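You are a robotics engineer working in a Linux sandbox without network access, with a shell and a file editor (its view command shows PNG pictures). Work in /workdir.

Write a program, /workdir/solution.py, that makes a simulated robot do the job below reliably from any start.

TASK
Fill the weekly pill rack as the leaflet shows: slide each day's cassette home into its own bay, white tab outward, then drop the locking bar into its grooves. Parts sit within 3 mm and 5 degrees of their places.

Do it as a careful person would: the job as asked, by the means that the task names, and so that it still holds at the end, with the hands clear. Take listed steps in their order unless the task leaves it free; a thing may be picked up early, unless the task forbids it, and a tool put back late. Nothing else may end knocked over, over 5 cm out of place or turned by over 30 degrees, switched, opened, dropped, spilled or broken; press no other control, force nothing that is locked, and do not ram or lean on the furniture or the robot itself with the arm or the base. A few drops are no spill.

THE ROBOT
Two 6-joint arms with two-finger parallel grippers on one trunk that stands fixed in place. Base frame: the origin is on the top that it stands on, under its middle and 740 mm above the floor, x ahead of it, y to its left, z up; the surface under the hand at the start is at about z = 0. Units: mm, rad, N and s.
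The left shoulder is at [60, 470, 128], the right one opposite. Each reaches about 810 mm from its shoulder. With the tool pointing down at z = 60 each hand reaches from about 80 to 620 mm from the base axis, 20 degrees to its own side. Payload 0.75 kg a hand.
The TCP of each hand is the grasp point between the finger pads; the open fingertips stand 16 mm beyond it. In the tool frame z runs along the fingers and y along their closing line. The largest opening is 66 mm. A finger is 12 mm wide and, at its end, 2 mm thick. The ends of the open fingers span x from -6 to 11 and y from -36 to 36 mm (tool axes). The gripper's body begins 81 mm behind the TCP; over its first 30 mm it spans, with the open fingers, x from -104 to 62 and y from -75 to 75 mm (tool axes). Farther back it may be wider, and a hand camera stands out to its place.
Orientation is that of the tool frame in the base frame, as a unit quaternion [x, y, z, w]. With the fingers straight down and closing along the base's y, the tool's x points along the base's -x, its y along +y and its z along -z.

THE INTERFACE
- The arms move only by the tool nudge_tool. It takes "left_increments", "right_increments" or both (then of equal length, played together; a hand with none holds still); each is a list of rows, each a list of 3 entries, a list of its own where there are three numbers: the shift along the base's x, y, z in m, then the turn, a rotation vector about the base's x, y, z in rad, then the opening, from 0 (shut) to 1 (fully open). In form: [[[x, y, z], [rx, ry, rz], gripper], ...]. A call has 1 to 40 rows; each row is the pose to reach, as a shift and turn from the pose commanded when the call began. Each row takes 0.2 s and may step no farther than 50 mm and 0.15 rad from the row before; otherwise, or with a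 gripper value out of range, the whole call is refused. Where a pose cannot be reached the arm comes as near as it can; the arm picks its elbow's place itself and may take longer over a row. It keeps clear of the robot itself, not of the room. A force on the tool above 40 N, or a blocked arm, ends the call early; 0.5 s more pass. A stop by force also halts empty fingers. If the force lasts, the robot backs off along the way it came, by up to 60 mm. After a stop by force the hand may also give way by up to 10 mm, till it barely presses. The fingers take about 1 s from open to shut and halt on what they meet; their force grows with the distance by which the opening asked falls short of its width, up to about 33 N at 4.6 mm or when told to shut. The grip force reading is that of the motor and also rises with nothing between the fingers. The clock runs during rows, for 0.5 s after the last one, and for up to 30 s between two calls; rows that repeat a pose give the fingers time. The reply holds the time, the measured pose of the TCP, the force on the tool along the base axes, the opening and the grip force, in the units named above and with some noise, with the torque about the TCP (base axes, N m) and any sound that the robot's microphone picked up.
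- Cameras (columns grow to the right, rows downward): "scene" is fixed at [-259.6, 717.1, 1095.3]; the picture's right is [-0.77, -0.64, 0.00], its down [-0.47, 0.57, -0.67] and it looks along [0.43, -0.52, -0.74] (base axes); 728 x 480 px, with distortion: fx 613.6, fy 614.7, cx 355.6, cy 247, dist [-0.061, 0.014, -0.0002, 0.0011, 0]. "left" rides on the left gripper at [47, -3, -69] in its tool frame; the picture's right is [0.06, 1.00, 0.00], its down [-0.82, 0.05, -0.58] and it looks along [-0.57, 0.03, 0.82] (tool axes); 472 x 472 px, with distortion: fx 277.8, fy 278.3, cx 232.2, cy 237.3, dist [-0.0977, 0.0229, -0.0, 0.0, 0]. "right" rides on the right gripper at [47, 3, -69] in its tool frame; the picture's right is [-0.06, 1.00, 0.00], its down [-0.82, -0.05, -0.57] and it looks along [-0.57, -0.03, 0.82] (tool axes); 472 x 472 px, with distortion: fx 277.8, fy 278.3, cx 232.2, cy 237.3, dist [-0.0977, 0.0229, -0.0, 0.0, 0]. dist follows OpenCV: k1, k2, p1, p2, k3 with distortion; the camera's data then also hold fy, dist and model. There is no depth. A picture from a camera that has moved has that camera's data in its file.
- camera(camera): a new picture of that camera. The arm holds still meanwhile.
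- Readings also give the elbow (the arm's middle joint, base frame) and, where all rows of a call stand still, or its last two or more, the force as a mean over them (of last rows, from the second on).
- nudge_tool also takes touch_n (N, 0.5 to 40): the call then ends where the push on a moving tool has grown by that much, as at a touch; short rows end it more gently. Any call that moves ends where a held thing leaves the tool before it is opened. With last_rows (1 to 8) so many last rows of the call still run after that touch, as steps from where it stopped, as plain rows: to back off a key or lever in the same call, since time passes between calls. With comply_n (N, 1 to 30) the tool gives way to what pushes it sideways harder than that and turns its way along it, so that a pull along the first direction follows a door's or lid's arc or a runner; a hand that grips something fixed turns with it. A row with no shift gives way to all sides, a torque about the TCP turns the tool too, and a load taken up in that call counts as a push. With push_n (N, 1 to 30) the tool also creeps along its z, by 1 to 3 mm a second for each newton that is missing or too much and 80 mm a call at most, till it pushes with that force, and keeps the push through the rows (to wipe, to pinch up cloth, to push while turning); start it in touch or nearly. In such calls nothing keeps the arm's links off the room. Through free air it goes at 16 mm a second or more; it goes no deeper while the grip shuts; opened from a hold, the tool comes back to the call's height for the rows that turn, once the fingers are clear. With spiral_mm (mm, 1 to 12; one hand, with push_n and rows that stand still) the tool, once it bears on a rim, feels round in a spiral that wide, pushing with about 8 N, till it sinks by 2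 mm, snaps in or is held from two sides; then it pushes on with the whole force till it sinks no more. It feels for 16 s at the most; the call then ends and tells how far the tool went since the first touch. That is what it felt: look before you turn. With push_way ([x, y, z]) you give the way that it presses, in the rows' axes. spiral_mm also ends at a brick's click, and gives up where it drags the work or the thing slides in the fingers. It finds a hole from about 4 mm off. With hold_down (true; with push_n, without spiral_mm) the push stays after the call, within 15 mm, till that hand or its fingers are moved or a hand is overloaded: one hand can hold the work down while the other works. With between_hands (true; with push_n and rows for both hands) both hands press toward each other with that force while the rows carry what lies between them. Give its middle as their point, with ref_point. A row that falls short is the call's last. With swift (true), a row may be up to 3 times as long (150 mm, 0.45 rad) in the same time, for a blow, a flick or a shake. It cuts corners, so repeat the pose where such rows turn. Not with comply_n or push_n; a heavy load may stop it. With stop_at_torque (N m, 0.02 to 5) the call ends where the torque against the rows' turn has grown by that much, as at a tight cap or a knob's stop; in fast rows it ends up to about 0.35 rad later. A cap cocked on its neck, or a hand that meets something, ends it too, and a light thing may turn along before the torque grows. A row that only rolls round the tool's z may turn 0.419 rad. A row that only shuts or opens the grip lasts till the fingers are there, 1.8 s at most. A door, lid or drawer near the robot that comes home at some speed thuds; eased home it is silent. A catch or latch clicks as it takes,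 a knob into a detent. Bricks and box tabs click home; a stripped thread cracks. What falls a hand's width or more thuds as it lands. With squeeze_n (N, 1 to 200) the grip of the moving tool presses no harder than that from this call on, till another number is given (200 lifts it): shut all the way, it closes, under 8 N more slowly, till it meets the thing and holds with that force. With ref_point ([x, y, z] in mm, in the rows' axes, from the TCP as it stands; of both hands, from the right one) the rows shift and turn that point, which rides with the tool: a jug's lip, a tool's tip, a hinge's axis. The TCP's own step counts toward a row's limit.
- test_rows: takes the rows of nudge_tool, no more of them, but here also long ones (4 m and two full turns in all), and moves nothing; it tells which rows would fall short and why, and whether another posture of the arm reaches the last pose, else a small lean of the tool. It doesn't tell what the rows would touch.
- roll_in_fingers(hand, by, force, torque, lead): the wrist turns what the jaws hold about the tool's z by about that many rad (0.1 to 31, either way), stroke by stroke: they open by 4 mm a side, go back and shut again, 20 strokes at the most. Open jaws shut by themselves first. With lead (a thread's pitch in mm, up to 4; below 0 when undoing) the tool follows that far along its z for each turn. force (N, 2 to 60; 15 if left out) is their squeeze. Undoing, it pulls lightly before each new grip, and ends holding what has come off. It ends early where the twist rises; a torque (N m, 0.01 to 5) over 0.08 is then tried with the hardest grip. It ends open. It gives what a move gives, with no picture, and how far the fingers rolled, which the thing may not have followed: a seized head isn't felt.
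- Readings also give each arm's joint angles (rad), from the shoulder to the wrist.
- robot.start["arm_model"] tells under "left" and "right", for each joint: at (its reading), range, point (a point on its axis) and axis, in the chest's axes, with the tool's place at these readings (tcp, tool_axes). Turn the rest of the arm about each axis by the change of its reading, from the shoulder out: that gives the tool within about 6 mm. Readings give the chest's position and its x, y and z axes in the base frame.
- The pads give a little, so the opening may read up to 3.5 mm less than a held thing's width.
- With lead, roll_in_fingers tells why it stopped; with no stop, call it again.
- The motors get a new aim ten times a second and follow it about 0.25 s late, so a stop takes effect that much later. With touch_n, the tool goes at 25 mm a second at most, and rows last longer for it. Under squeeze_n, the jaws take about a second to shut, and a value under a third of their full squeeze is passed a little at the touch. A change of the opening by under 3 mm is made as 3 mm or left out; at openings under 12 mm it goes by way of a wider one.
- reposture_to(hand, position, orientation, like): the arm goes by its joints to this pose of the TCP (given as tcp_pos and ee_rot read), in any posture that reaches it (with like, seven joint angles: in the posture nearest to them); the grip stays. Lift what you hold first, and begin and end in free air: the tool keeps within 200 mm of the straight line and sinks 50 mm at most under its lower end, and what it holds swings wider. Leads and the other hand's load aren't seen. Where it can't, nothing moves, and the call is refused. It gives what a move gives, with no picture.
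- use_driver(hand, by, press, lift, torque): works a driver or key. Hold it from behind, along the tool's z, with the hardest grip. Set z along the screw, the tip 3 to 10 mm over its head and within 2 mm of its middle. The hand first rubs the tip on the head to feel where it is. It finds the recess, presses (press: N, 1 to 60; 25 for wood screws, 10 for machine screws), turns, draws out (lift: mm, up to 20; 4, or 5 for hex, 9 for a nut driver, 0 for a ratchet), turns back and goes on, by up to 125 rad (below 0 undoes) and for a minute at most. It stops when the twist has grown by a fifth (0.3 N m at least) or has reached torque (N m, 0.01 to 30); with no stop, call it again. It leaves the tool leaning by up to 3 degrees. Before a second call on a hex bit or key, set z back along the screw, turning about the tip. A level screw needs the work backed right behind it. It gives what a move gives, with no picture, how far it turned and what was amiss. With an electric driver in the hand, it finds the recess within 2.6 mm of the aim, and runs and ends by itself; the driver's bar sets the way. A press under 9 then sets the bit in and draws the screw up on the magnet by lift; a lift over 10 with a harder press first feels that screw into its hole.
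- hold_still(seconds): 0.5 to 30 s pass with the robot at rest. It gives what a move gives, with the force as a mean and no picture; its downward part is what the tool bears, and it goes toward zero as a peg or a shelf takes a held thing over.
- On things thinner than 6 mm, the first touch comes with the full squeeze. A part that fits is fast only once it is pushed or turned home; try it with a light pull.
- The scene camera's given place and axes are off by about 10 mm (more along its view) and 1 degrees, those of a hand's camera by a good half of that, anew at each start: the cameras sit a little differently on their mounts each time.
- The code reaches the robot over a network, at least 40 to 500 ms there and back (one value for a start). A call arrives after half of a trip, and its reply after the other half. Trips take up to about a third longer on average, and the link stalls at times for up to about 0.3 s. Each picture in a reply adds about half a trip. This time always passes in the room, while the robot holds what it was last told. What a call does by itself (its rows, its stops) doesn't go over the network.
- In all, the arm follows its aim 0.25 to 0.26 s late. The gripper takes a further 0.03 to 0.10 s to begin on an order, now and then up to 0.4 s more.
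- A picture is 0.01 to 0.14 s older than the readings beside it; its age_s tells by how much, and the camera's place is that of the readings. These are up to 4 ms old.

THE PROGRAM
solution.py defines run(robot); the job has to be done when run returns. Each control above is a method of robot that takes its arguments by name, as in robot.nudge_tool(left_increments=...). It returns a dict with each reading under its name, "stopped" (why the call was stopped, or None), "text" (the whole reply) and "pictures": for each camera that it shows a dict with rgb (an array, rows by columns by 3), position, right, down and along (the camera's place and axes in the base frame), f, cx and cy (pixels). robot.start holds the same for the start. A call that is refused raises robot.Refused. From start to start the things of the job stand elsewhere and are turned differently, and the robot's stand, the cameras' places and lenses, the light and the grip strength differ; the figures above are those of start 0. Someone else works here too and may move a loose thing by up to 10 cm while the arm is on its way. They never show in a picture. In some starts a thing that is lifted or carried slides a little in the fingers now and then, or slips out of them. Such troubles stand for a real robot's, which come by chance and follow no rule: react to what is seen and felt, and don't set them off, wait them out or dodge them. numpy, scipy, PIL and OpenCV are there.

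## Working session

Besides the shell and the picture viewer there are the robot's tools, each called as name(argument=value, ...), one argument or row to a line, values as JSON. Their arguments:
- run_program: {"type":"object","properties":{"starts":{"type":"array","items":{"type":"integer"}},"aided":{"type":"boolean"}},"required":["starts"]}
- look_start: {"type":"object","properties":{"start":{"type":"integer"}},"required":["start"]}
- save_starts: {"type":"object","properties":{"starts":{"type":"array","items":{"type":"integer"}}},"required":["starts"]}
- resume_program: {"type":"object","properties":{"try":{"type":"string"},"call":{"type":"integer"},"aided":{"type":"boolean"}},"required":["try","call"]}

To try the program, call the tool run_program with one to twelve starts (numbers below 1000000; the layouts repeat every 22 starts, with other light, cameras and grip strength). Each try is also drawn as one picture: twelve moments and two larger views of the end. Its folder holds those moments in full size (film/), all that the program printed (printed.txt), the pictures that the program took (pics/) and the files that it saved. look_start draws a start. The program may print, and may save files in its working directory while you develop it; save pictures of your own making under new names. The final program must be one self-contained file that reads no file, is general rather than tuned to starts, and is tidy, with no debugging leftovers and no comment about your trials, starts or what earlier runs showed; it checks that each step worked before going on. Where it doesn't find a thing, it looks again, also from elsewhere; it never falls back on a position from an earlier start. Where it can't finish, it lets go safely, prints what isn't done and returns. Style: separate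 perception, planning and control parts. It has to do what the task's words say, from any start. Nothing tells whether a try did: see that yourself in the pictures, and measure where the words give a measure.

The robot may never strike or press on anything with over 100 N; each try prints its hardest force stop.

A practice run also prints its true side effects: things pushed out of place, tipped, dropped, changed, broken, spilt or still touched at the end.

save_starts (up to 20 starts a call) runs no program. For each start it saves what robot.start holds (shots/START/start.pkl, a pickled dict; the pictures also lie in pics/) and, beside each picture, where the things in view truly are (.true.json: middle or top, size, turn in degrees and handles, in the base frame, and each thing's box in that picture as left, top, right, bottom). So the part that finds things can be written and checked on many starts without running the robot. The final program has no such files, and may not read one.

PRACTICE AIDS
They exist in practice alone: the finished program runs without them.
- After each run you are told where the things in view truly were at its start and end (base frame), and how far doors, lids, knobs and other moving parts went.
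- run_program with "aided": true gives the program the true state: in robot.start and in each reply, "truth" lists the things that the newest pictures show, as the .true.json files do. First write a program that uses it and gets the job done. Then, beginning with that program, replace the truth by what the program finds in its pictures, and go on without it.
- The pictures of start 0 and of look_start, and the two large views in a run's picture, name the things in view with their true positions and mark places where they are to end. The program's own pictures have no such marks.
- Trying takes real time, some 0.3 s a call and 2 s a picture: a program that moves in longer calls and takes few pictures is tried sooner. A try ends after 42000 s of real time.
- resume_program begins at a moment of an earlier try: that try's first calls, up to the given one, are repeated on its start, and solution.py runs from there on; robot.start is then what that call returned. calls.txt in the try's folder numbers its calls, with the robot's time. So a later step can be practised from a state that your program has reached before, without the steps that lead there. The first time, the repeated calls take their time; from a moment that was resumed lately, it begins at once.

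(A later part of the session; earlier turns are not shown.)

```bash
cd /workdir && sed -n 420,440p src/80_task.py; cat src/60_plan.py
```

```text
    def withdraw(self, arm):
        """Leave a hand empty and clear of everything."""
        if arm.held:
            lowest = apply(arm.tool @ arm.in_hand, SHAPES[arm.held].skin)[:, 2].min()
            arm.straight(shift(z=-lowest) @ arm.tool, touch_n=8)
            self.let_go(arm, width_of(arm.held) + 12)
        self.park(arm)


def run(robot):
    job = Job(robot)
    for part in (job.work, *(functools.partial(job.withdraw, arm) for arm in job.arms.values())):
        try:
            part()
        except (Trouble, robot.Refused) as trouble:
            print(f"Gave up: {trouble}.")
    undone = job.undone()
    print("Not done: " + ", ".join(undone) + "." if undone else "The rack is filled and locked.")
# ======================================================================================
# Planning
# ======================================================================================

ROBOT_BOXES = np.array([box((-80, 50), (-50, 50), (0, 70)), box((-200, 30), (-30, 30), (70, 700)),
                        box((-100, 120), (410, 530), (0, 170)),
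                        box((-100, 120), (-530, -410), (0, 170))])
HAND_POINTS = np.concatenate([box_points(box((-104, 62), (-75, 75), (-140, -81)), 25),
                              box_points(box((28, 78), (-24, 24), (-100, -56)), 17),
                              box_points(box((-50, 50), (-45, 45), (-260, -140)), 35)])
TRAVEL_HEIGHT = 40.0  # of the fingertips, or of the underside of what they hold
HOVER, STROKE_HOVER = 42.0, 32.0  # above a grasp and a push, for the last look
LANE = box((-150, 150), (-205, MOUTH), (0, 50))  # in the rack's frame, to be kept free


def hand_points(opening):
    """Points on the gripper, in the tool frame."""
    fingers = [(x, side * (opening / 2 + y), FINGERTIP[2] - h)
               for h in (0, 6, 13, 21, 30, 40, 52, 66, 82) for side in (-1, 1)
               for x in np.linspace(-1 - 0.37 * h, 10 + 0.25 * h, 4)
               for y in np.linspace(0, 2 + 0.47 * h, 3)]
    return np.r_[fingers, HAND_POINTS]


def swing(model, start, end, part):
    """A pose on the way from one tool pose to another, going round the shoulder."""
    first, last = model.joints(start), model.joints(end)
    tool = model.tool(first + part * (last - first))
    foot = apply(model.base, model.built.shoulder)[:2]
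    radii = [np.linalg.norm(p[:2, 3] - foot) for p in (start, end, tool)]
    tool[:2, 3] = foot + (tool[:2, 3] - foot) * np.interp(part, (0, 1), radii[:2]) / radii[2]
    tool[2, 3] = np.interp(part, (0, 1), (start[2, 3], end[2, 3]))
    return tool


@dataclass
class Grasp:
    tool: np.ndarray  # in the thing's frame, as the fingers close
    held: np.ndarray  # the same once the pads have squared the thing up
    fits: bool  # whether the thing can be put into the rack with it
    cost: float


@functools.cache
def grasps_of(name):
    """The ways to take a thing, the plainest first."""
    spots = [(0, 0, SIGN_LOW - 2)] if name == BAR else [(0, -19, 5), (0, 2, 5)]
    grasps = []
    for (k, spot), about, pitch, roll in itertools.product(
            enumerate(spots), (0, 1), (0, 0.2, -0.2, 0.45, -0.45), (0, 0.14, -0.14, 0.26, -0.26)):
        held = tool_pose(spot, np.pi / 2 + about * np.pi, pitch)
        rolled = shift(0, 0, 14 * abs(roll)) @ shift(*spot) @ turn(1, roll) @ pose(held[:3, :3])
        fits = k == 0 and not about and not roll and abs(pitch) < 0.3
        grasps.append(Grasp(rolled @ shift(*-FINGERTIP), held @ shift(*-FINGERTIP), fits,
                            2 * abs(pitch) + 8 * abs(roll) + 0.1 * about + 0.05 * k))
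    return sorted(grasps, key=lambda grasp: grasp.cost)


def width_of(name):
    return 2 * (SIGN_HALF if name == BAR else CASSETTE_HALF)


def lead_side(day):
    """The side of the nose's corner that enters first; the tail swings to the same side."""
    return (1, -1, 1, -1, 1, 1, -1)[DAYS.index(day)]


def at_bay(day, depth, aside=0.0, height=0.0, yaw=0.0, dip=0.02):
    """A cassette's pose in the rack's frame, by the middle of its nose's lower edge."""
    side = lead_side(day)
    return (shift(bay_x(day) + side * aside, MOUTH + depth, FLOOR + height)
            @ turn(2, side * yaw) @ turn(0, -dip) @ shift(0, -NOSE))


def at_grooves(sunk, across=0.3, lean=0.0, along=0.0):
    """The bar's pose in the rack's frame; it leans about the grooves' upper front edge."""
    return (shift(along, GROOVE - GROOVE_HALF + across, POST_TOP) @ turn(0, lean)
            @ shift(0, ROD_HALF, -sunk))


ENTRY_YAW, BAR_LEAN, SEATED = 0.17, 0.28, POST_TOP - FLOOR


def fitting_poses(name):
    """The poses in the rack's frame through which a held thing is put in."""
    if name == BAR:
        return [at_grooves(-20, 9, BAR_LEAN), at_grooves(3, -2, BAR_LEAN), at_grooves(SEATED)]
    return [at_bay(name, -12, -1, 30, ENTRY_YAW), at_bay(name, -12, -1, 1, ENTRY_YAW),
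            at_bay(name, -6, -2, 0, ENTRY_YAW), at_bay(name, 6, 2, 0, ENTRY_YAW), at_bay(name, 30)]


class Stroke:
    """A push with shut fingers along the y of a frame on the rack.

    Places along it are those of the fingers' leading edge.  The hand leans away from what
    it pushes; `backward` has it push with the side that bears the camera.
    """

    def __init__(self, frame, lean, backward):
        heading, edge, taper = (-np.pi / 2, 9, 0.25) if backward else (np.pi / 2, -1, 0.37)
        self.frame = frame
        self.tool = (tool_pose((0, 0, 0), heading, -lean if backward else lean)
                     @ shift(-edge, 0, -FINGERTIP[2]))
        self.heel = 10 * np.sin(lean)  # how much lower the trailing edge is
        self.recess = np.tan(lean - np.arctan(taper))  # of the leading face, per mm of height
        self.start = self.end = self.height = 0.0

    def under_cover(self):
        """How far the edge is past the cover's rim when the leading face meets that."""
        return min(self.recess * (z - self.height) for z in (CEILING, RACK_TOP))

    def at(self, y, raised=0.0):
        return self.frame @ shift(0, y, self.height + raised) @ self.tool


def cassette_strokes(day, depth):
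    """Ways to push a cassette home: by its tail face, or by its tab for the last bit."""
    by_tab = depth > HOME - 5
    ways = (((0.22, False), (0.1, True), (0.2, True)) if by_tab else
            ((0.6, False), (0.5, False), (0.55, True), (0.35, False), (0.25, True), (0.15, False),
             (0.05, True)))
    for way in ways:
        stroke = Stroke(shift(0.97 * bay_x(day)), *way)
        stroke.start = depth + TAB_END - 6
        stroke.height = FLOOR + stroke.heel + (1.3 if by_tab else TAB_TOP + 4)
        stroke.end = 1 + (HOME + TAB_END if by_tab else
                          min(HOME + TAIL, MOUTH + stroke.under_cover()))
        yield stroke


def rack_strokes(distance):
    """Ways to push the rack along its y by the rim of its cover."""
    frame, rim = (np.eye(4), MOUTH) if distance > 0 else (turn(2, np.pi), -RACK_BACK)
    for way in ((0.3, False), (0.2, True), (0.1, False), (0, True)):
        stroke = Stroke(frame, *way)
        stroke.height = RACK_TOP - 10
        touch = rim + stroke.under_cover()
        stroke.start, stroke.end = touch - 10, touch + abs(distance)
        yield stroke


def bay_viewpoints(x):
    """Tool poses in the rack's frame that show the mouths of the bays about an x."""
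    for y, pitch, aside in itertools.product((-90, -70), (0.25, 0.05, -0.15), (0, 0.4, -0.4)):
        yield tool_pose((x, y, 52), np.pi / 2 + aside, pitch) @ shift(*-FINGERTIP)


class Planner:
    def __init__(self, world):
        self.world, self.models = world, world.models

    def reaches(self, hand, tool, spare=1.0):
        model = self.models[hand]
        joints, limits = model.joints(tool), model.built.limits
        if joints is None or joints[4] < 0.3:
            return False
        straightness = joints[2] + model.errors[2] - model.built.kink
        return (straightness > 0.15 + 0.2 * spare and (joints > limits[:, 0] + 0.06 * spare).all()
                and (joints < limits[:, 1] - 0.06 * spare).all())

    def gaps(self, points, ignore=()):
        """The distance of points from each thing."""
        gaps = {"robot": box_distance(points[:, None], ROBOT_BOXES).min()}
        for name, where in self.world.poses.items():
            if name not in ignore:
                local, boxes = apply(inverse(where), points), SHAPES[name].boxes
                rough = box_distance(local, np.array([boxes[:, 0].min(0), boxes[:, 1].max(0)]))
                near = local[rough < 60]
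                gaps[name] = box_distance(near[:, None], boxes).min() if len(near) else 60.0
        return gaps

    def clearance(self, points, ignore=()):
        return min(self.gaps(points, ignore).values())

    def _raised(self, hand, tool, points, height, back):
        """The tool lifted till its lowest point has the height, and drawn in till it reaches."""
        tool = shift(-back, 0, max(0, height - apply(tool, points)[:, 2].min())) @ tool
        inward = self.models[hand].built.shoulder[:2] - tool[:2, 3]
        steps = (shift(*k * inward / np.linalg.norm(inward)) @ tool for k in range(0, 160, 8))
        return next((step for step in steps if self.reaches(hand, step, 0.3)), None)

    def route(self, hand, start, end, points, ignore=()):
        """Tool poses to swing through: up, across clear of everything, and down."""
        model = self.models[hand]
        for back, height in itertools.product((0, 70, 140), (TRAVEL_HEIGHT, 58, 90, 140, 200)):
            vias = [self._raised(hand, p, points, height, b) for p, b in
                    ((start, 0), (start, back), (end, back), (end, 0))]
            if any(via is None for via in vias):
                continue
            way = [swing(model, a, b, part) for a, b in zip(vias, vias[1:])
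                   for part in np.linspace(0, 1, 2 + int(separation(a, b) @ (1 / 12, 10)))]
            ends = min(self.clearance(apply(p, points), ignore) for p in (start, end))
            if all(model.joints(p) is not None
                   and self.clearance(apply(p, points), ignore) > min(6, ends - 1) for p in way):
                return vias + [end]
        raise Trouble(f"no free way for the {hand} hand")

    def viewpoints(self, hand, spot, distance, heading=None):
        """Tool poses from which the camera sees a spot between the fingers, the plainest first."""
        model = self.models[hand]
        bearing = np.arctan2(*(spot - model.built.shoulder)[1::-1])
        middle = bearing if heading is None else heading
        in_tool = apply(model.mount, distance * np.array([0, -0.05, 1]))
        points = hand_points(FULL_OPENING)
        ways = itertools.product((0, 0.4, -0.4, 0.8, -0.8, 1.3, -1.3), (-0.25, 0, 0.25, 0.5, -0.45))
        for aside, pitch in sorted(ways, key=lambda way: abs(way[0]) + 1.5 * abs(way[1] + 0.1)):
            tool = tool_pose(spot, middle + aside, pitch) @ shift(*-in_tool)
            placed = apply(tool, points)
            if (self.reaches(hand, tool) and placed[:, 2].min() > TRAVEL_HEIGHT
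                    and self.clearance(placed) > 15 and self._keeps_off_leaflet(placed)):
                yield tool

    def _keeps_off_leaflet(self, points):
        """Until the leaflet is found, the hands stay near the robot or above its height."""
        unknown = box((440, 2000), (-2000, 2000), (0, LEAFLET_TOP + 20))
        return LEAFLET in self.world.poses or box_distance(points, unknown).min() > 0

    def opening_for(self, hand, name, tool, spare=1.0):
        """The opening with which a hand can come down on a grasp, or None."""
        above = shift(z=HOVER) @ tool
        if self.reaches(hand, tool, spare) and self.reaches(hand, above, 0.7 * spare):
            for extra in (20, 14, 9):
                opening = min(width_of(name) + extra, FULL_OPENING)
                points = hand_points(opening)
                if all(self.clearance(apply(p, points), [name]) > 2 + 2 * spare
                       for p in (tool, above)):
                    return opening
        return None

    def lane_gaps(self, name, grasp):
        """The room that each thing leaves for putting one in with a grasp."""
        points = np.r_[apply(grasp.held, hand_points(width_of(name) + 12)), SHAPES[name].skin]
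        rack = self.world.poses[RACK]
        return self.gaps(np.concatenate([apply(rack @ p, points) for p in fitting_poses(name)]),
                         [name, RACK])

    def fitting_ways(self, name):
        """The hands and grasps that can put a thing in, once loose parts are out of the way."""
        rack, ways = self.world.poses[RACK], []
        for grasp in (grasp for grasp in grasps_of(name) if grasp.fits):
            gaps = self.lane_gaps(name, grasp)
            ways += [(hand, grasp) for hand in HANDS if min(gaps["robot"], gaps[LEAFLET]) > 5
                     and all(self.reaches(hand, rack @ p @ grasp.held) for p in fitting_poses(name))]
        return ways

    def picks(self, name, where, ways=None, spare=1.0):
        """The hands and grasps that can take a thing at a pose."""
        for hand, grasp in ways or ((h, g) for g in grasps_of(name) for h in HANDS):
            if self.opening_for(hand, name, where @ grasp.tool, spare):
                yield hand, grasp

    def free_places(self, name, near):
        """Poses on the table with room around them and out of the rack's lane, nearest first."""
        spots = np.stack(np.meshgrid(np.arange(140, 521, 20), np.arange(-440, 441, 20)), -1)
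        spots = np.c_[spots.reshape(-1, 2), np.full(spots.size // 2, 11)]
        spine = np.linspace(-1, 1, 9)[:, None] * (BAR_HALF * X if name == BAR else NOSE * Y)
        obstacles = [(where, SHAPES[other].boxes) for other, where in self.world.poses.items()
                     if other != name] + [(np.eye(4), ROBOT_BOXES)]
        if name != BAR or any(day in self.world.poses for day in DAYS):
            obstacles.append((self.world.poses[RACK], grown([LANE], -15)))
        places = []
        for yaw in yaw_of(self.world.poses[RACK]) + np.radians(np.arange(-150, 181, 30)):
            points = spots[:, None] + apply(turn(2, yaw), spine)
            room = np.min([box_distance(apply(inverse(where), points)[:, :, None], boxes).min((1, 2))
                           for where, boxes in obstacles], axis=0)
            turned = np.arccos(np.cos(yaw - yaw_of(near)))
            costs = np.linalg.norm(spots - near[:3, 3], axis=1) + 30 * turned
            costs += 8 * np.maximum(60 - room, 0)
            places += [(cost, *spot[:2], yaw) for cost, spot in zip(costs[room > 32], spots[room > 32])]
        return (flat_pose(*place[1:]) for place in sorted(places))

    def relocation(self, name):
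        """A hand, a grasp and a free place from which the thing can then be put in."""
        where = self.world.poses[name]
        picks = list(itertools.islice(self.picks(name, where), 12))
        onward = self.fitting_ways(name)
        onward = [way for way in onward if way[1] is onward[0][1]]
        for place in self.free_places(name, where) if picks else ():
            if not onward or any(self.picks(name, place, onward, spare=1.8)):
                for hand, grasp in picks:
                    if grasp.cost < picks[0][1].cost + 0.5 and self.opening_for(
                            hand, name, place @ grasp.held, spare=1.3):
                        return hand, grasp, place
        raise Trouble(f"no way to move the {name}")

    def resting_place(self, hand, name, in_hand, points, near):
        """Where a hand can lay down what it holds: where it came from, if that is free."""
        for place in itertools.chain([near], self.free_places(name, near)):
            tools = [shift(z=z) @ place @ inverse(in_hand) for z in (0, HOVER)]
            if self.passes(hand, tools, points, 0.3):
                return place
        raise Trouble(f"no place for the {name}")

    def passes(self, hand, tools, points, spare=0.7, ignore=()):
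        return all(self.reaches(hand, tool, spare) and
                   self.clearance(apply(tool, points), ignore) > 3 for tool in tools)

    def stroke(self, hands, strokes):
        """The first of some strokes that one of the hands can make."""
        rack = self.world.poses[RACK]
        for stroke, hand in itertools.product(strokes, hands):
            above = [rack @ stroke.at(y, STROKE_HOVER) for y in (stroke.start, stroke.end - 20)]
            low = [rack @ stroke.at(y) for y in (stroke.start, stroke.end)]
            if (self.passes(hand, above, hand_points(FULL_OPENING), ignore=[RACK])
                    and self.passes(hand, low, hand_points(0), ignore=[RACK])):
                return hand, stroke
        raise Trouble("no way to push")

    def rack_viewpoints(self, hands, x):
        rack, points = self.world.poses[RACK], hand_points(FULL_OPENING)
        return [(hand, rack @ tool) for tool in bay_viewpoints(x) for hand in hands
                if self.passes(hand, [rack @ tool], points)]

    def rack_shift(self, names):
        """The shortest push along the rack's y that leaves room to put these things in."""
        for distance in range(0, 71, 5):
            trial = Planner(self.world.supposing(RACK, self.world.poses[RACK] @ shift(0, distance),
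                                                 ON_TABLE))
            if all(trial.fitting_ways(name) for name in names):
                return distance
        raise Trouble("the bays are out of reach")
```

```bash
cd /workdir && cat src/55_watch.py src/50_map.py src/40_find.py
```

```text
class Watcher:
    """Keeps the map up to date with each picture, and finds what is missing from it."""

    SURPRISING = 30.0  # a fit that is this far from the map means that the thing has moved
    IN_HAND = np.diag([0.4, 0.2, 0.5, 0.004, 0.02, 0.004]) ** 2  # how a held thing slides, in tool axes

    def __init__(self, world):
        self.world = world
        self.loose = list(SHAPES)  # the things that are neither in a hand nor in the rack
        self.hints = {}  # spots where a missing thing may be
        self.bar_facing = X
        self.load = []  # the thing in the hand that took the newest picture, as a cover

    def covers(self, name):
        to_camera = inverse(self.world.camera())
        return self.load + [(to_camera @ where, SHAPES[other].boxes)
                            for other, where in self.world.poses.items() if other != name]

    def lose(self, name):
        """Take a thing off the map, and look for it first where it was."""
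        if name in self.world.poses:
            self.hints[name] = [self.world.poses.pop(name)[:2, 3]]

    def see(self, view, held=None, in_hand=None):
        """Take in a view; returns the names of the things that it showed."""
        self.world.begin_view(view)
        self.load = [(inverse(view.model.mount) @ in_hand, SHAPES[held].boxes)] if held else []
        known = [name for name in self.loose if name in self.world.poses]
        seen = {name for name in known if self._follow(name)}
        return seen | {name for name in self.loose
                       if name not in self.world.poses and self._find(name)}

    def _share_in_view(self, name, where):
        """How much of a thing the newest view would show, and how far away that is."""
        view, shape = self.world.view, SHAPES[name]
        points = shape.points
        if name == LEAFLET:
            inked = shape.pattern.image > 0.5
            points = np.c_[shape.pattern.x[inked], shape.pattern.y[inked]][::20]
            points = apply(shape.pattern.frame, np.c_[points, np.zeros(len(points))])
        points = apply(where, points)
        shown = view.shows(view.lens.project(points)) & ~covered(points, self.covers(name))
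        return shown.mean(), points[shown], np.linalg.norm(points.mean(0))

    def _fit(self, name, where, uncertainty, reaches):
        leeway = 4 * uncertainty + carried(spread(1, 0.01), where)
        return max((fit_thing(self.world.view, name, where, leeway, reach, self.covers(name))
                    for reach in reaches), key=lambda fit: fit.merit)

    def _follow(self, name):
        world, view = self.world, self.world.view
        where, uncertainty = world.expect(name)
        share, points, distance = self._share_in_view(name, where)
        if share < (0.05 if name == RACK else 0.4) or distance > 600:
            return False
        slopes = view.lens.sensitivity(points[::10], np.full((len(points[::10]), 2), 0.7))
        reach = 3 + 3 * np.sqrt(((slopes @ uncertainty) * slopes).sum(1).max())
        fit = self._fit(name, where, uncertainty, {np.clip(reach, 6, 12), np.clip(reach, 6, 28)})
        if convincing(name, fit, followed=True) and self._enter(name, fit, world.poses[name]):
            return True
        if share > 0.3 and self._find(name):
            return True
        if share > 0.8 and distance < 350 and reach < 12:
            self.lose(name)
        return False

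    def _find(self, name):
        view, camera, covers = self.world.view, self.world.camera(), self.covers(name)
        found = []
        for guess in guesses_for(name, view, camera):
            if name == BAR and guess[:3, 1] @ self.bar_facing < 0:
                guess = guess @ turn(2, np.pi)
            where, uncertainty = self.world.supposing(name, guess, ON_TABLE / 50).expect(name)
            leeway = np.linalg.inv(np.linalg.inv(uncertainty) + np.linalg.inv(carried(ROUGHLY, where)))
            fit = self._fit(name, where, leeway / 2, (10, 20))
            if (convincing(name, fit) and self._share_in_view(name, fit.pose)[0] > 0.3
                    and looks_like(view, name, fit.pose, covers)):
                found.append((fit, guess))
        if found:
            return self._enter(name, *max(found, key=lambda item: item[0].merit))
        if name in DAYS:
            self.hints.setdefault(name, []).extend(colour_patches(view, camera, name)[1][:1])
        return False

    def _enter(self, name, fit, resting):
        """Add a fit to the map; `resting` gives the height and the side that the thing lies on."""
        world = self.world
        before = world.poses.get(name)
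        if before is None or world.surprise(name, fit) > self.SURPRISING:
            seen = world.camera() @ fit.pose
            slide = turn(2, yaw_of(seen) - yaw_of(resting)) @ pose(resting[:3, :3])
            place = shift(*seen[:2, 3], resting[2, 3]) @ slide
            if world.supposing(name, place, ON_TABLE).surprise(name, fit) > self.SURPRISING:
                return False
            world.put(name, place, ON_TABLE)
        world.add_thing(name, fit)
        self.hints.pop(name, None)
        if name == BAR:
            self.bar_facing = world.poses[BAR][:3, 1]
        return True

    def in_hand(self, name, before):
        """The held thing's pose in the tool frame by the newest view, or None."""
        view = self.world.view
        where = inverse(view.model.mount) @ before
        self.load = []
        for slid, reach in ((1, 6), (100, 20)):
            leeway = carried(slid * self.IN_HAND, inverse(view.model.mount) @ shift(4, 0, 8))
            fit = fit_thing(view, name, where, leeway, reach, self.covers(name))
            if fit.matched > 0.6:
                return view.model.mount @ fit.pose
        return None

    def in_bay(self, day, depths):
        """A cassette's pose in the rack's frame, looked for at these depths of its bay."""
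        view, rack = self.world.view, inverse(self.world.camera()) @ self.world.poses[RACK]
        guided = np.diag([0.7, 4, 0.2, 0.002, 0.002, 0.015]) ** 2
        found = []
        for depth in depths:
            where = rack @ shift(bay_x(day), depth, FLOOR)
            fit = fit_thing(view, day, where, carried(guided, where), 8, self.covers(day))
            if fit.matched > 0.55:
                found.append((fit.matched * fit.seen, inverse(rack) @ fit.pose))
        return max(found, key=lambda item: item[0])[1] if found else None

    def in_grooves(self):
        """The bar's pose in the rack's frame, looked for all the way up its grooves."""
        rack = inverse(self.world.camera()) @ self.world.poses[RACK]
        guided = np.diag([1, 1.5, 3, 0.05, 0.04, 0.01]) ** 2
        places = [rack @ shift(0, GROOVE, z) for z in np.linspace(FLOOR, POST_TOP, 5)]
        fit = max((fit_thing(self.world.view, BAR, where, carried(guided, where), 10,
                             self.covers(BAR)) for where in places), key=lambda fit: fit.merit)
        return inverse(rack) @ fit.pose if fit.matched > 0.5 else None


# ======================================================================================
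# Map
# ======================================================================================

ENCODER_JITTER = spread(0.25, 0.001)


class Map:
    """One Kalman filter over both arms' errors and the poses of all things.

    Its state also holds the error of the newest view alone, which the encoders' coarse
    steps cause.  A thing's part of the state is a small motion in the thing's own frame.
    """

    def __init__(self, models):
        self.models, self.poses = models, {}
        sizes = {**dict.fromkeys(HANDS, 18), "view": 6, **dict.fromkeys(SHAPES, 6)}
        ends = np.cumsum(list(sizes.values()))
        self.slots = {key: slice(end - size, end) for (key, size), end in zip(sizes.items(), ends)}
        self.covariance = np.zeros((ends[-1], ends[-1]))
        self.view, self.jitter = None, np.zeros(6)
        for hand in HANDS:
            self._reset(hand, np.diag(ArmModel.ERROR_SIZES**2))

    def _reset(self, key, covariance):
        slot = self.slots[key]
        self.covariance[slot], self.covariance[:, slot] = 0, 0
        self.covariance[slot, slot] = covariance

    def put(self, name, where, uncertainty):
        """Enter a thing anew; the uncertainty is given along the base's axes."""
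        self.poses[name] = where
        self._reset(name, carried(uncertainty, pose(where[:3, :3].T)))

    def forget(self, name):
        self.poses.pop(name, None)

    def loosen(self, name, mm, rad):
        """Allow for a thing having been nudged along the table."""
        slot = self.slots[name]
        self.covariance[slot, slot] += np.diag([mm, mm, 0, 0, 0, rad]) ** 2

    def begin_view(self, view):
        self.view, self.jitter = view, np.zeros(6)
        self._reset("view", ENCODER_JITTER)
        slot = self.slots[view.hand]
        drift = 0.01 * ArmModel.ERROR_SIZES * (np.arange(18) < 12)
        self.covariance[slot, slot] += np.diag(drift**2)

    def camera(self):
        """The best estimate of the newest view's camera pose."""
        return self.view.camera @ from_motion(self.jitter)

    def _observe_thing(self, name):
        camera, by_errors = self.view.model.camera_sensitivity(self.view.joints)
        where = inverse(camera @ from_motion(self.jitter)) @ self.poses[name]
        slopes = np.zeros((6, len(self.covariance)))
        slopes[:, self.slots[self.view.hand]] = -by_errors
        slopes[:, self.slots["view"]] = -np.eye(6)
        slopes[:, self.slots[name]] = adjoint(where)
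        return where, slopes

    def _observe_fingers(self):
        slopes = np.zeros((6, len(self.covariance)))
        slopes[:, self.slots[self.view.hand]][:, 12:] = -np.eye(6)
        return inverse(self.view.model.mount), slopes

    def expect(self, name):
        """A thing's pose in the newest view's camera frame, and the covariance of that."""
        where, slopes = self._observe_thing(name)
        return where, slopes @ self.covariance @ slopes.T

    def surprise(self, name, fit):
        """Squared Mahalanobis distance of a fit from what is expected."""
        where, uncertainty = self.expect(name)
        miss = to_motion(fit.pose @ inverse(where))
        return miss @ np.linalg.solve(uncertainty + fit.covariance(), miss)

    def supposing(self, name, where, uncertainty):
        """A copy of the map, not to be updated, in which a thing is entered anew."""
        trial = copy.copy(self)
        trial.poses, trial.covariance = dict(self.poses), self.covariance.copy()
        trial.put(name, where, uncertainty)
        return trial

    def _advance(self, step):
        for hand, model in self.models.items():
            model.set_errors(model.errors + step[self.slots[hand]])
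        self.jitter = self.jitter + step[self.slots["view"]]
        for name in self.poses:
            self.poses[name] = self.poses[name] @ from_motion(step[self.slots[name]])

    def _update(self, observe, fit):
        moved, noise = np.zeros(len(self.covariance)), fit.covariance()
        for _ in range(3):
            where, slopes = observe()
            shared = slopes @ self.covariance
            gain = np.linalg.solve(shared @ slopes.T + noise, shared).T
            total = gain @ (to_motion(fit.pose @ inverse(where)) + slopes @ moved)
            self._advance(total - moved)
            moved = total
        self.covariance -= gain @ shared
        self.covariance = (self.covariance + self.covariance.T) / 2

    def add_thing(self, name, fit):
        self._update(lambda: self._observe_thing(name), fit)

    def add_fingers(self, fit):
        self._update(self._observe_fingers, fit)


# ======================================================================================
# Perception: finding a thing whose place is not known
# ======================================================================================

WORK_AREA = box((-20, 700), (-700, 700), (-50, 400))
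ON_TABLE = np.diag([30, 30, 0.1, 0.002, 0.002, 0.3]) ** 2  # what is known of a thing lying flat
ROUGHLY = spread(6, 0.06)  # how well a search places a thing


def search(view, camera, image, pattern, step, trials, reach, count):
    """The best poses of a pattern in an image that is zero where it tells nothing.

    Each trial pose is varied within the pattern's plane by up to `reach` along x and y.
    """
    straight = view.lens.straighten(np.where(view.blind, 0, image).astype(np.float32))
    template = pattern.coarse(step)
    border = np.round(np.array(reach) / step).astype(int)
    size = template.shape[::-1] + 2 * border
    from_cells = np.c_[step * X, step * Y, np.r_[(1 - size) * step / 2, 0]]
    chequer = 0.03 * (np.indices(size[::-1], np.float32).sum(0) % 2)  # keeps blanks from matching
    found = []
    for trial in trials:
        plane = inverse(camera) @ trial @ pattern.frame
        warp = view.lens.pinhole @ (plane[:3, :3] @ from_cells + np.outer(plane[:3, 3], Z))
        flat = cv2.warpPerspective(straight, warp, tuple(size),
                                   flags=cv2.INTER_LINEAR | cv2.WARP_INVERSE_MAP)
        scores = cv2.matchTemplate(flat + chequer, template, cv2.TM_CCOEFF_NORMED)
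        for _ in range(count):
            _, score, _, cell = cv2.minMaxLoc(scores)
            cv2.circle(scores, cell, 10, -1, -1)
            slide = shift(*(cell - border) * step)
            found.append((score, trial @ pattern.frame @ slide @ inverse(pattern.frame)))
    best = []
    for score, where in sorted(found, key=lambda item: -item[0]):
        if score > 0.3 and len(best) < count and box_distance(where[:3, 3], WORK_AREA) < 0:
            if all(separation(other, where) @ (1, 100) > 25 for other in best):
                best.append(where)
    return best


def middle_of_view(camera):
    """A spot on the table in the middle of what a hand camera sees well."""
    ahead = camera[:2, 2] / np.linalg.norm(camera[:2, 2])
    return camera[:2, 3] + 0.6 * camera[2, 3] * ahead


def rack_guesses(view, camera):
    trials = [flat_pose(*middle_of_view(camera), yaw) for yaw in np.radians(np.arange(0, 360, 5))]
    return search(view, camera, view.ink, SHAPES[RACK].pattern, 2.5, trials, (280, 280), 3)


def leaflet_guesses(view, camera):
    """The leaflet stands ahead of the robot and faces it."""
    trials = [flat_pose(0, camera[1, 3], yaw) @ shift(0, distance)
              for yaw in np.radians(np.arange(-120, -59, 4))
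              for distance in np.arange(max(camera[0, 3] + 150, 400), 800, 12)]
    return search(view, camera, view.ink, SHAPES[LEAFLET].pattern, 4, trials, (400, 12), 2)


def bar_guesses(view, camera):
    grey = np.where(view.blind, view.level, view.grey)
    darkness = 1 - grey / np.maximum(cv2.morphologyEx(grey, cv2.MORPH_CLOSE, square(45)), 20)
    darkness *= np.ptp(view.rgb / view.white, axis=2) < 0.35 * view.grey + 5
    trials = [flat_pose(*middle_of_view(camera), yaw) for yaw in np.radians(np.arange(0, 180, 2))]
    return search(view, camera, darkness, SHAPES[BAR].pattern, 2.5, trials, (300, 300), 4)


def colour_patches(view, camera, day):
    """The patches of a day's colour in the work area: a mask, and their spots on the table."""
    spots, length = meet_plane(view.lens.rays, inverse(camera) @ shift(z=CASSETTE_TOP / 2))
    near = (spots > WORK_AREA[0, :2]).all(2) & (spots < WORK_AREA[1, :2]).all(2)
    mask = (view.days == DAYS.index(day)) & near & (view.blind == 0)
    mask = cv2.morphologyEx(mask.astype(np.uint8), cv2.MORPH_CLOSE, square(5))
    patches = []
    for contour in cv2.findContours(mask, cv2.RETR_EXTERNAL, cv2.CHAIN_APPROX_SIMPLE)[0]:
        hull = cv2.convexHull(contour)[:, 0]
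        cv2.fillConvexPoly(mask, hull, 1)
        outline = spots[hull[:, 1], hull[:, 0]]
        if len(hull) > 3 and 200 < cv2.contourArea(outline) < 12000:
            patches.append((cv2.contourArea(outline), cv2.minAreaRect(outline)[0]))
    return mask, [spot for _, spot in sorted(patches, reverse=True)[:3]]


def cassette_guesses(view, camera, day):
    """From the side a cassette shows as a patch, from above as a label with a thin rim."""
    mask, spots = colour_patches(view, camera, day)
    tint = np.clip(view.channel(day) / view.level, 0, 0.3)
    about, guesses = shift(0, TAIL + NOSE) @ turn(2, np.pi), []
    for spot in spots:
        trials = [flat_pose(*spot, yaw) for yaw in np.radians(np.arange(0, 360, 6))]
        for guess in search(view, camera, mask, SHAPES[day].pattern, 2, trials[:30], (50, 50), 1):
            guesses += [guess, guess @ about]
        guesses += search(view, camera, tint, CASSETTE_LID, 2, trials, (60, 60), 1)
    return guesses


def guesses_for(name, view, camera):
    if name in DAYS:
        return cassette_guesses(view, camera, name)
    return {RACK: rack_guesses, LEAFLET: leaflet_guesses, BAR: bar_guesses}[name](view, camera)


def values_at(view, image, where, corners, covers):
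    """Picture values over a flat patch of a thing; none unless a fair part of it shows."""
    points = apply(where, box_points(box(*corners), 1.5))
    pixels = view.lens.project(points)
    pixels = pixels[view.shows(pixels) & ~covered(points, covers)]
    return sample(image, pixels[None])[0] if len(pixels) > 0.3 * len(points) else np.zeros(0)


def label_at_tail(view, day, where, covers):
    """Whether a cassette's top is coloured at the tail and clear beyond."""
    label, window = (values_at(view, view.channel(day), where, ((-10, 10), ys, [CASSETTE_TOP] * 2),
                               covers)
                     for ys in ((TAIL + 1, LABEL_END - 1), (LABEL_END + 4, NOSE - 5)))
    return bool(label.size and window.size) and np.percentile(label, 65) > max(
        1.7 * np.percentile(window, 65), 0.1 * view.level)


def dark_on_table(view, where, covers):
    """Whether a bar's rod and sign are dark all along, with the lighter table on both sides."""
    covers = covers + [(where, grown(SHAPES[BAR].boxes, -0.2))]
    rod, sign, *sides = (values_at(view, view.grey, where, ((-x, x), (y, y), (z, z)), covers)
                         for x, y, z in ((115, 0, ROD_TOP), (20, 0, SIGN_TOP),
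                                         (115, -22, 0), (115, 22, 0)))
    if not all(values.size for values in (rod, sign, *sides)):
        return False
    table = min(np.percentile(side, 30) for side in sides)
    return np.percentile(rod, 90) < 0.85 * table and np.median(sign) < 0.9 * table


def looks_like(view, name, where, covers):
    if name == BAR:
        return dark_on_table(view, where, covers)
    return name not in DAYS or label_at_tail(view, name, where, covers)


def convincing(name, fit, followed=False):
    """A glimpse of the rack's edges will do where the map has foretold them."""
    if name == RACK and followed and 0.05 < fit.seen < 0.35 and fit.matched > 0.6:
        return True
    if SHAPES[name].printed:
        return fit.likeness > (0.85 if name == RACK else 0.6)
    return fit.matched > 0.55 and fit.seen > 0.4
```

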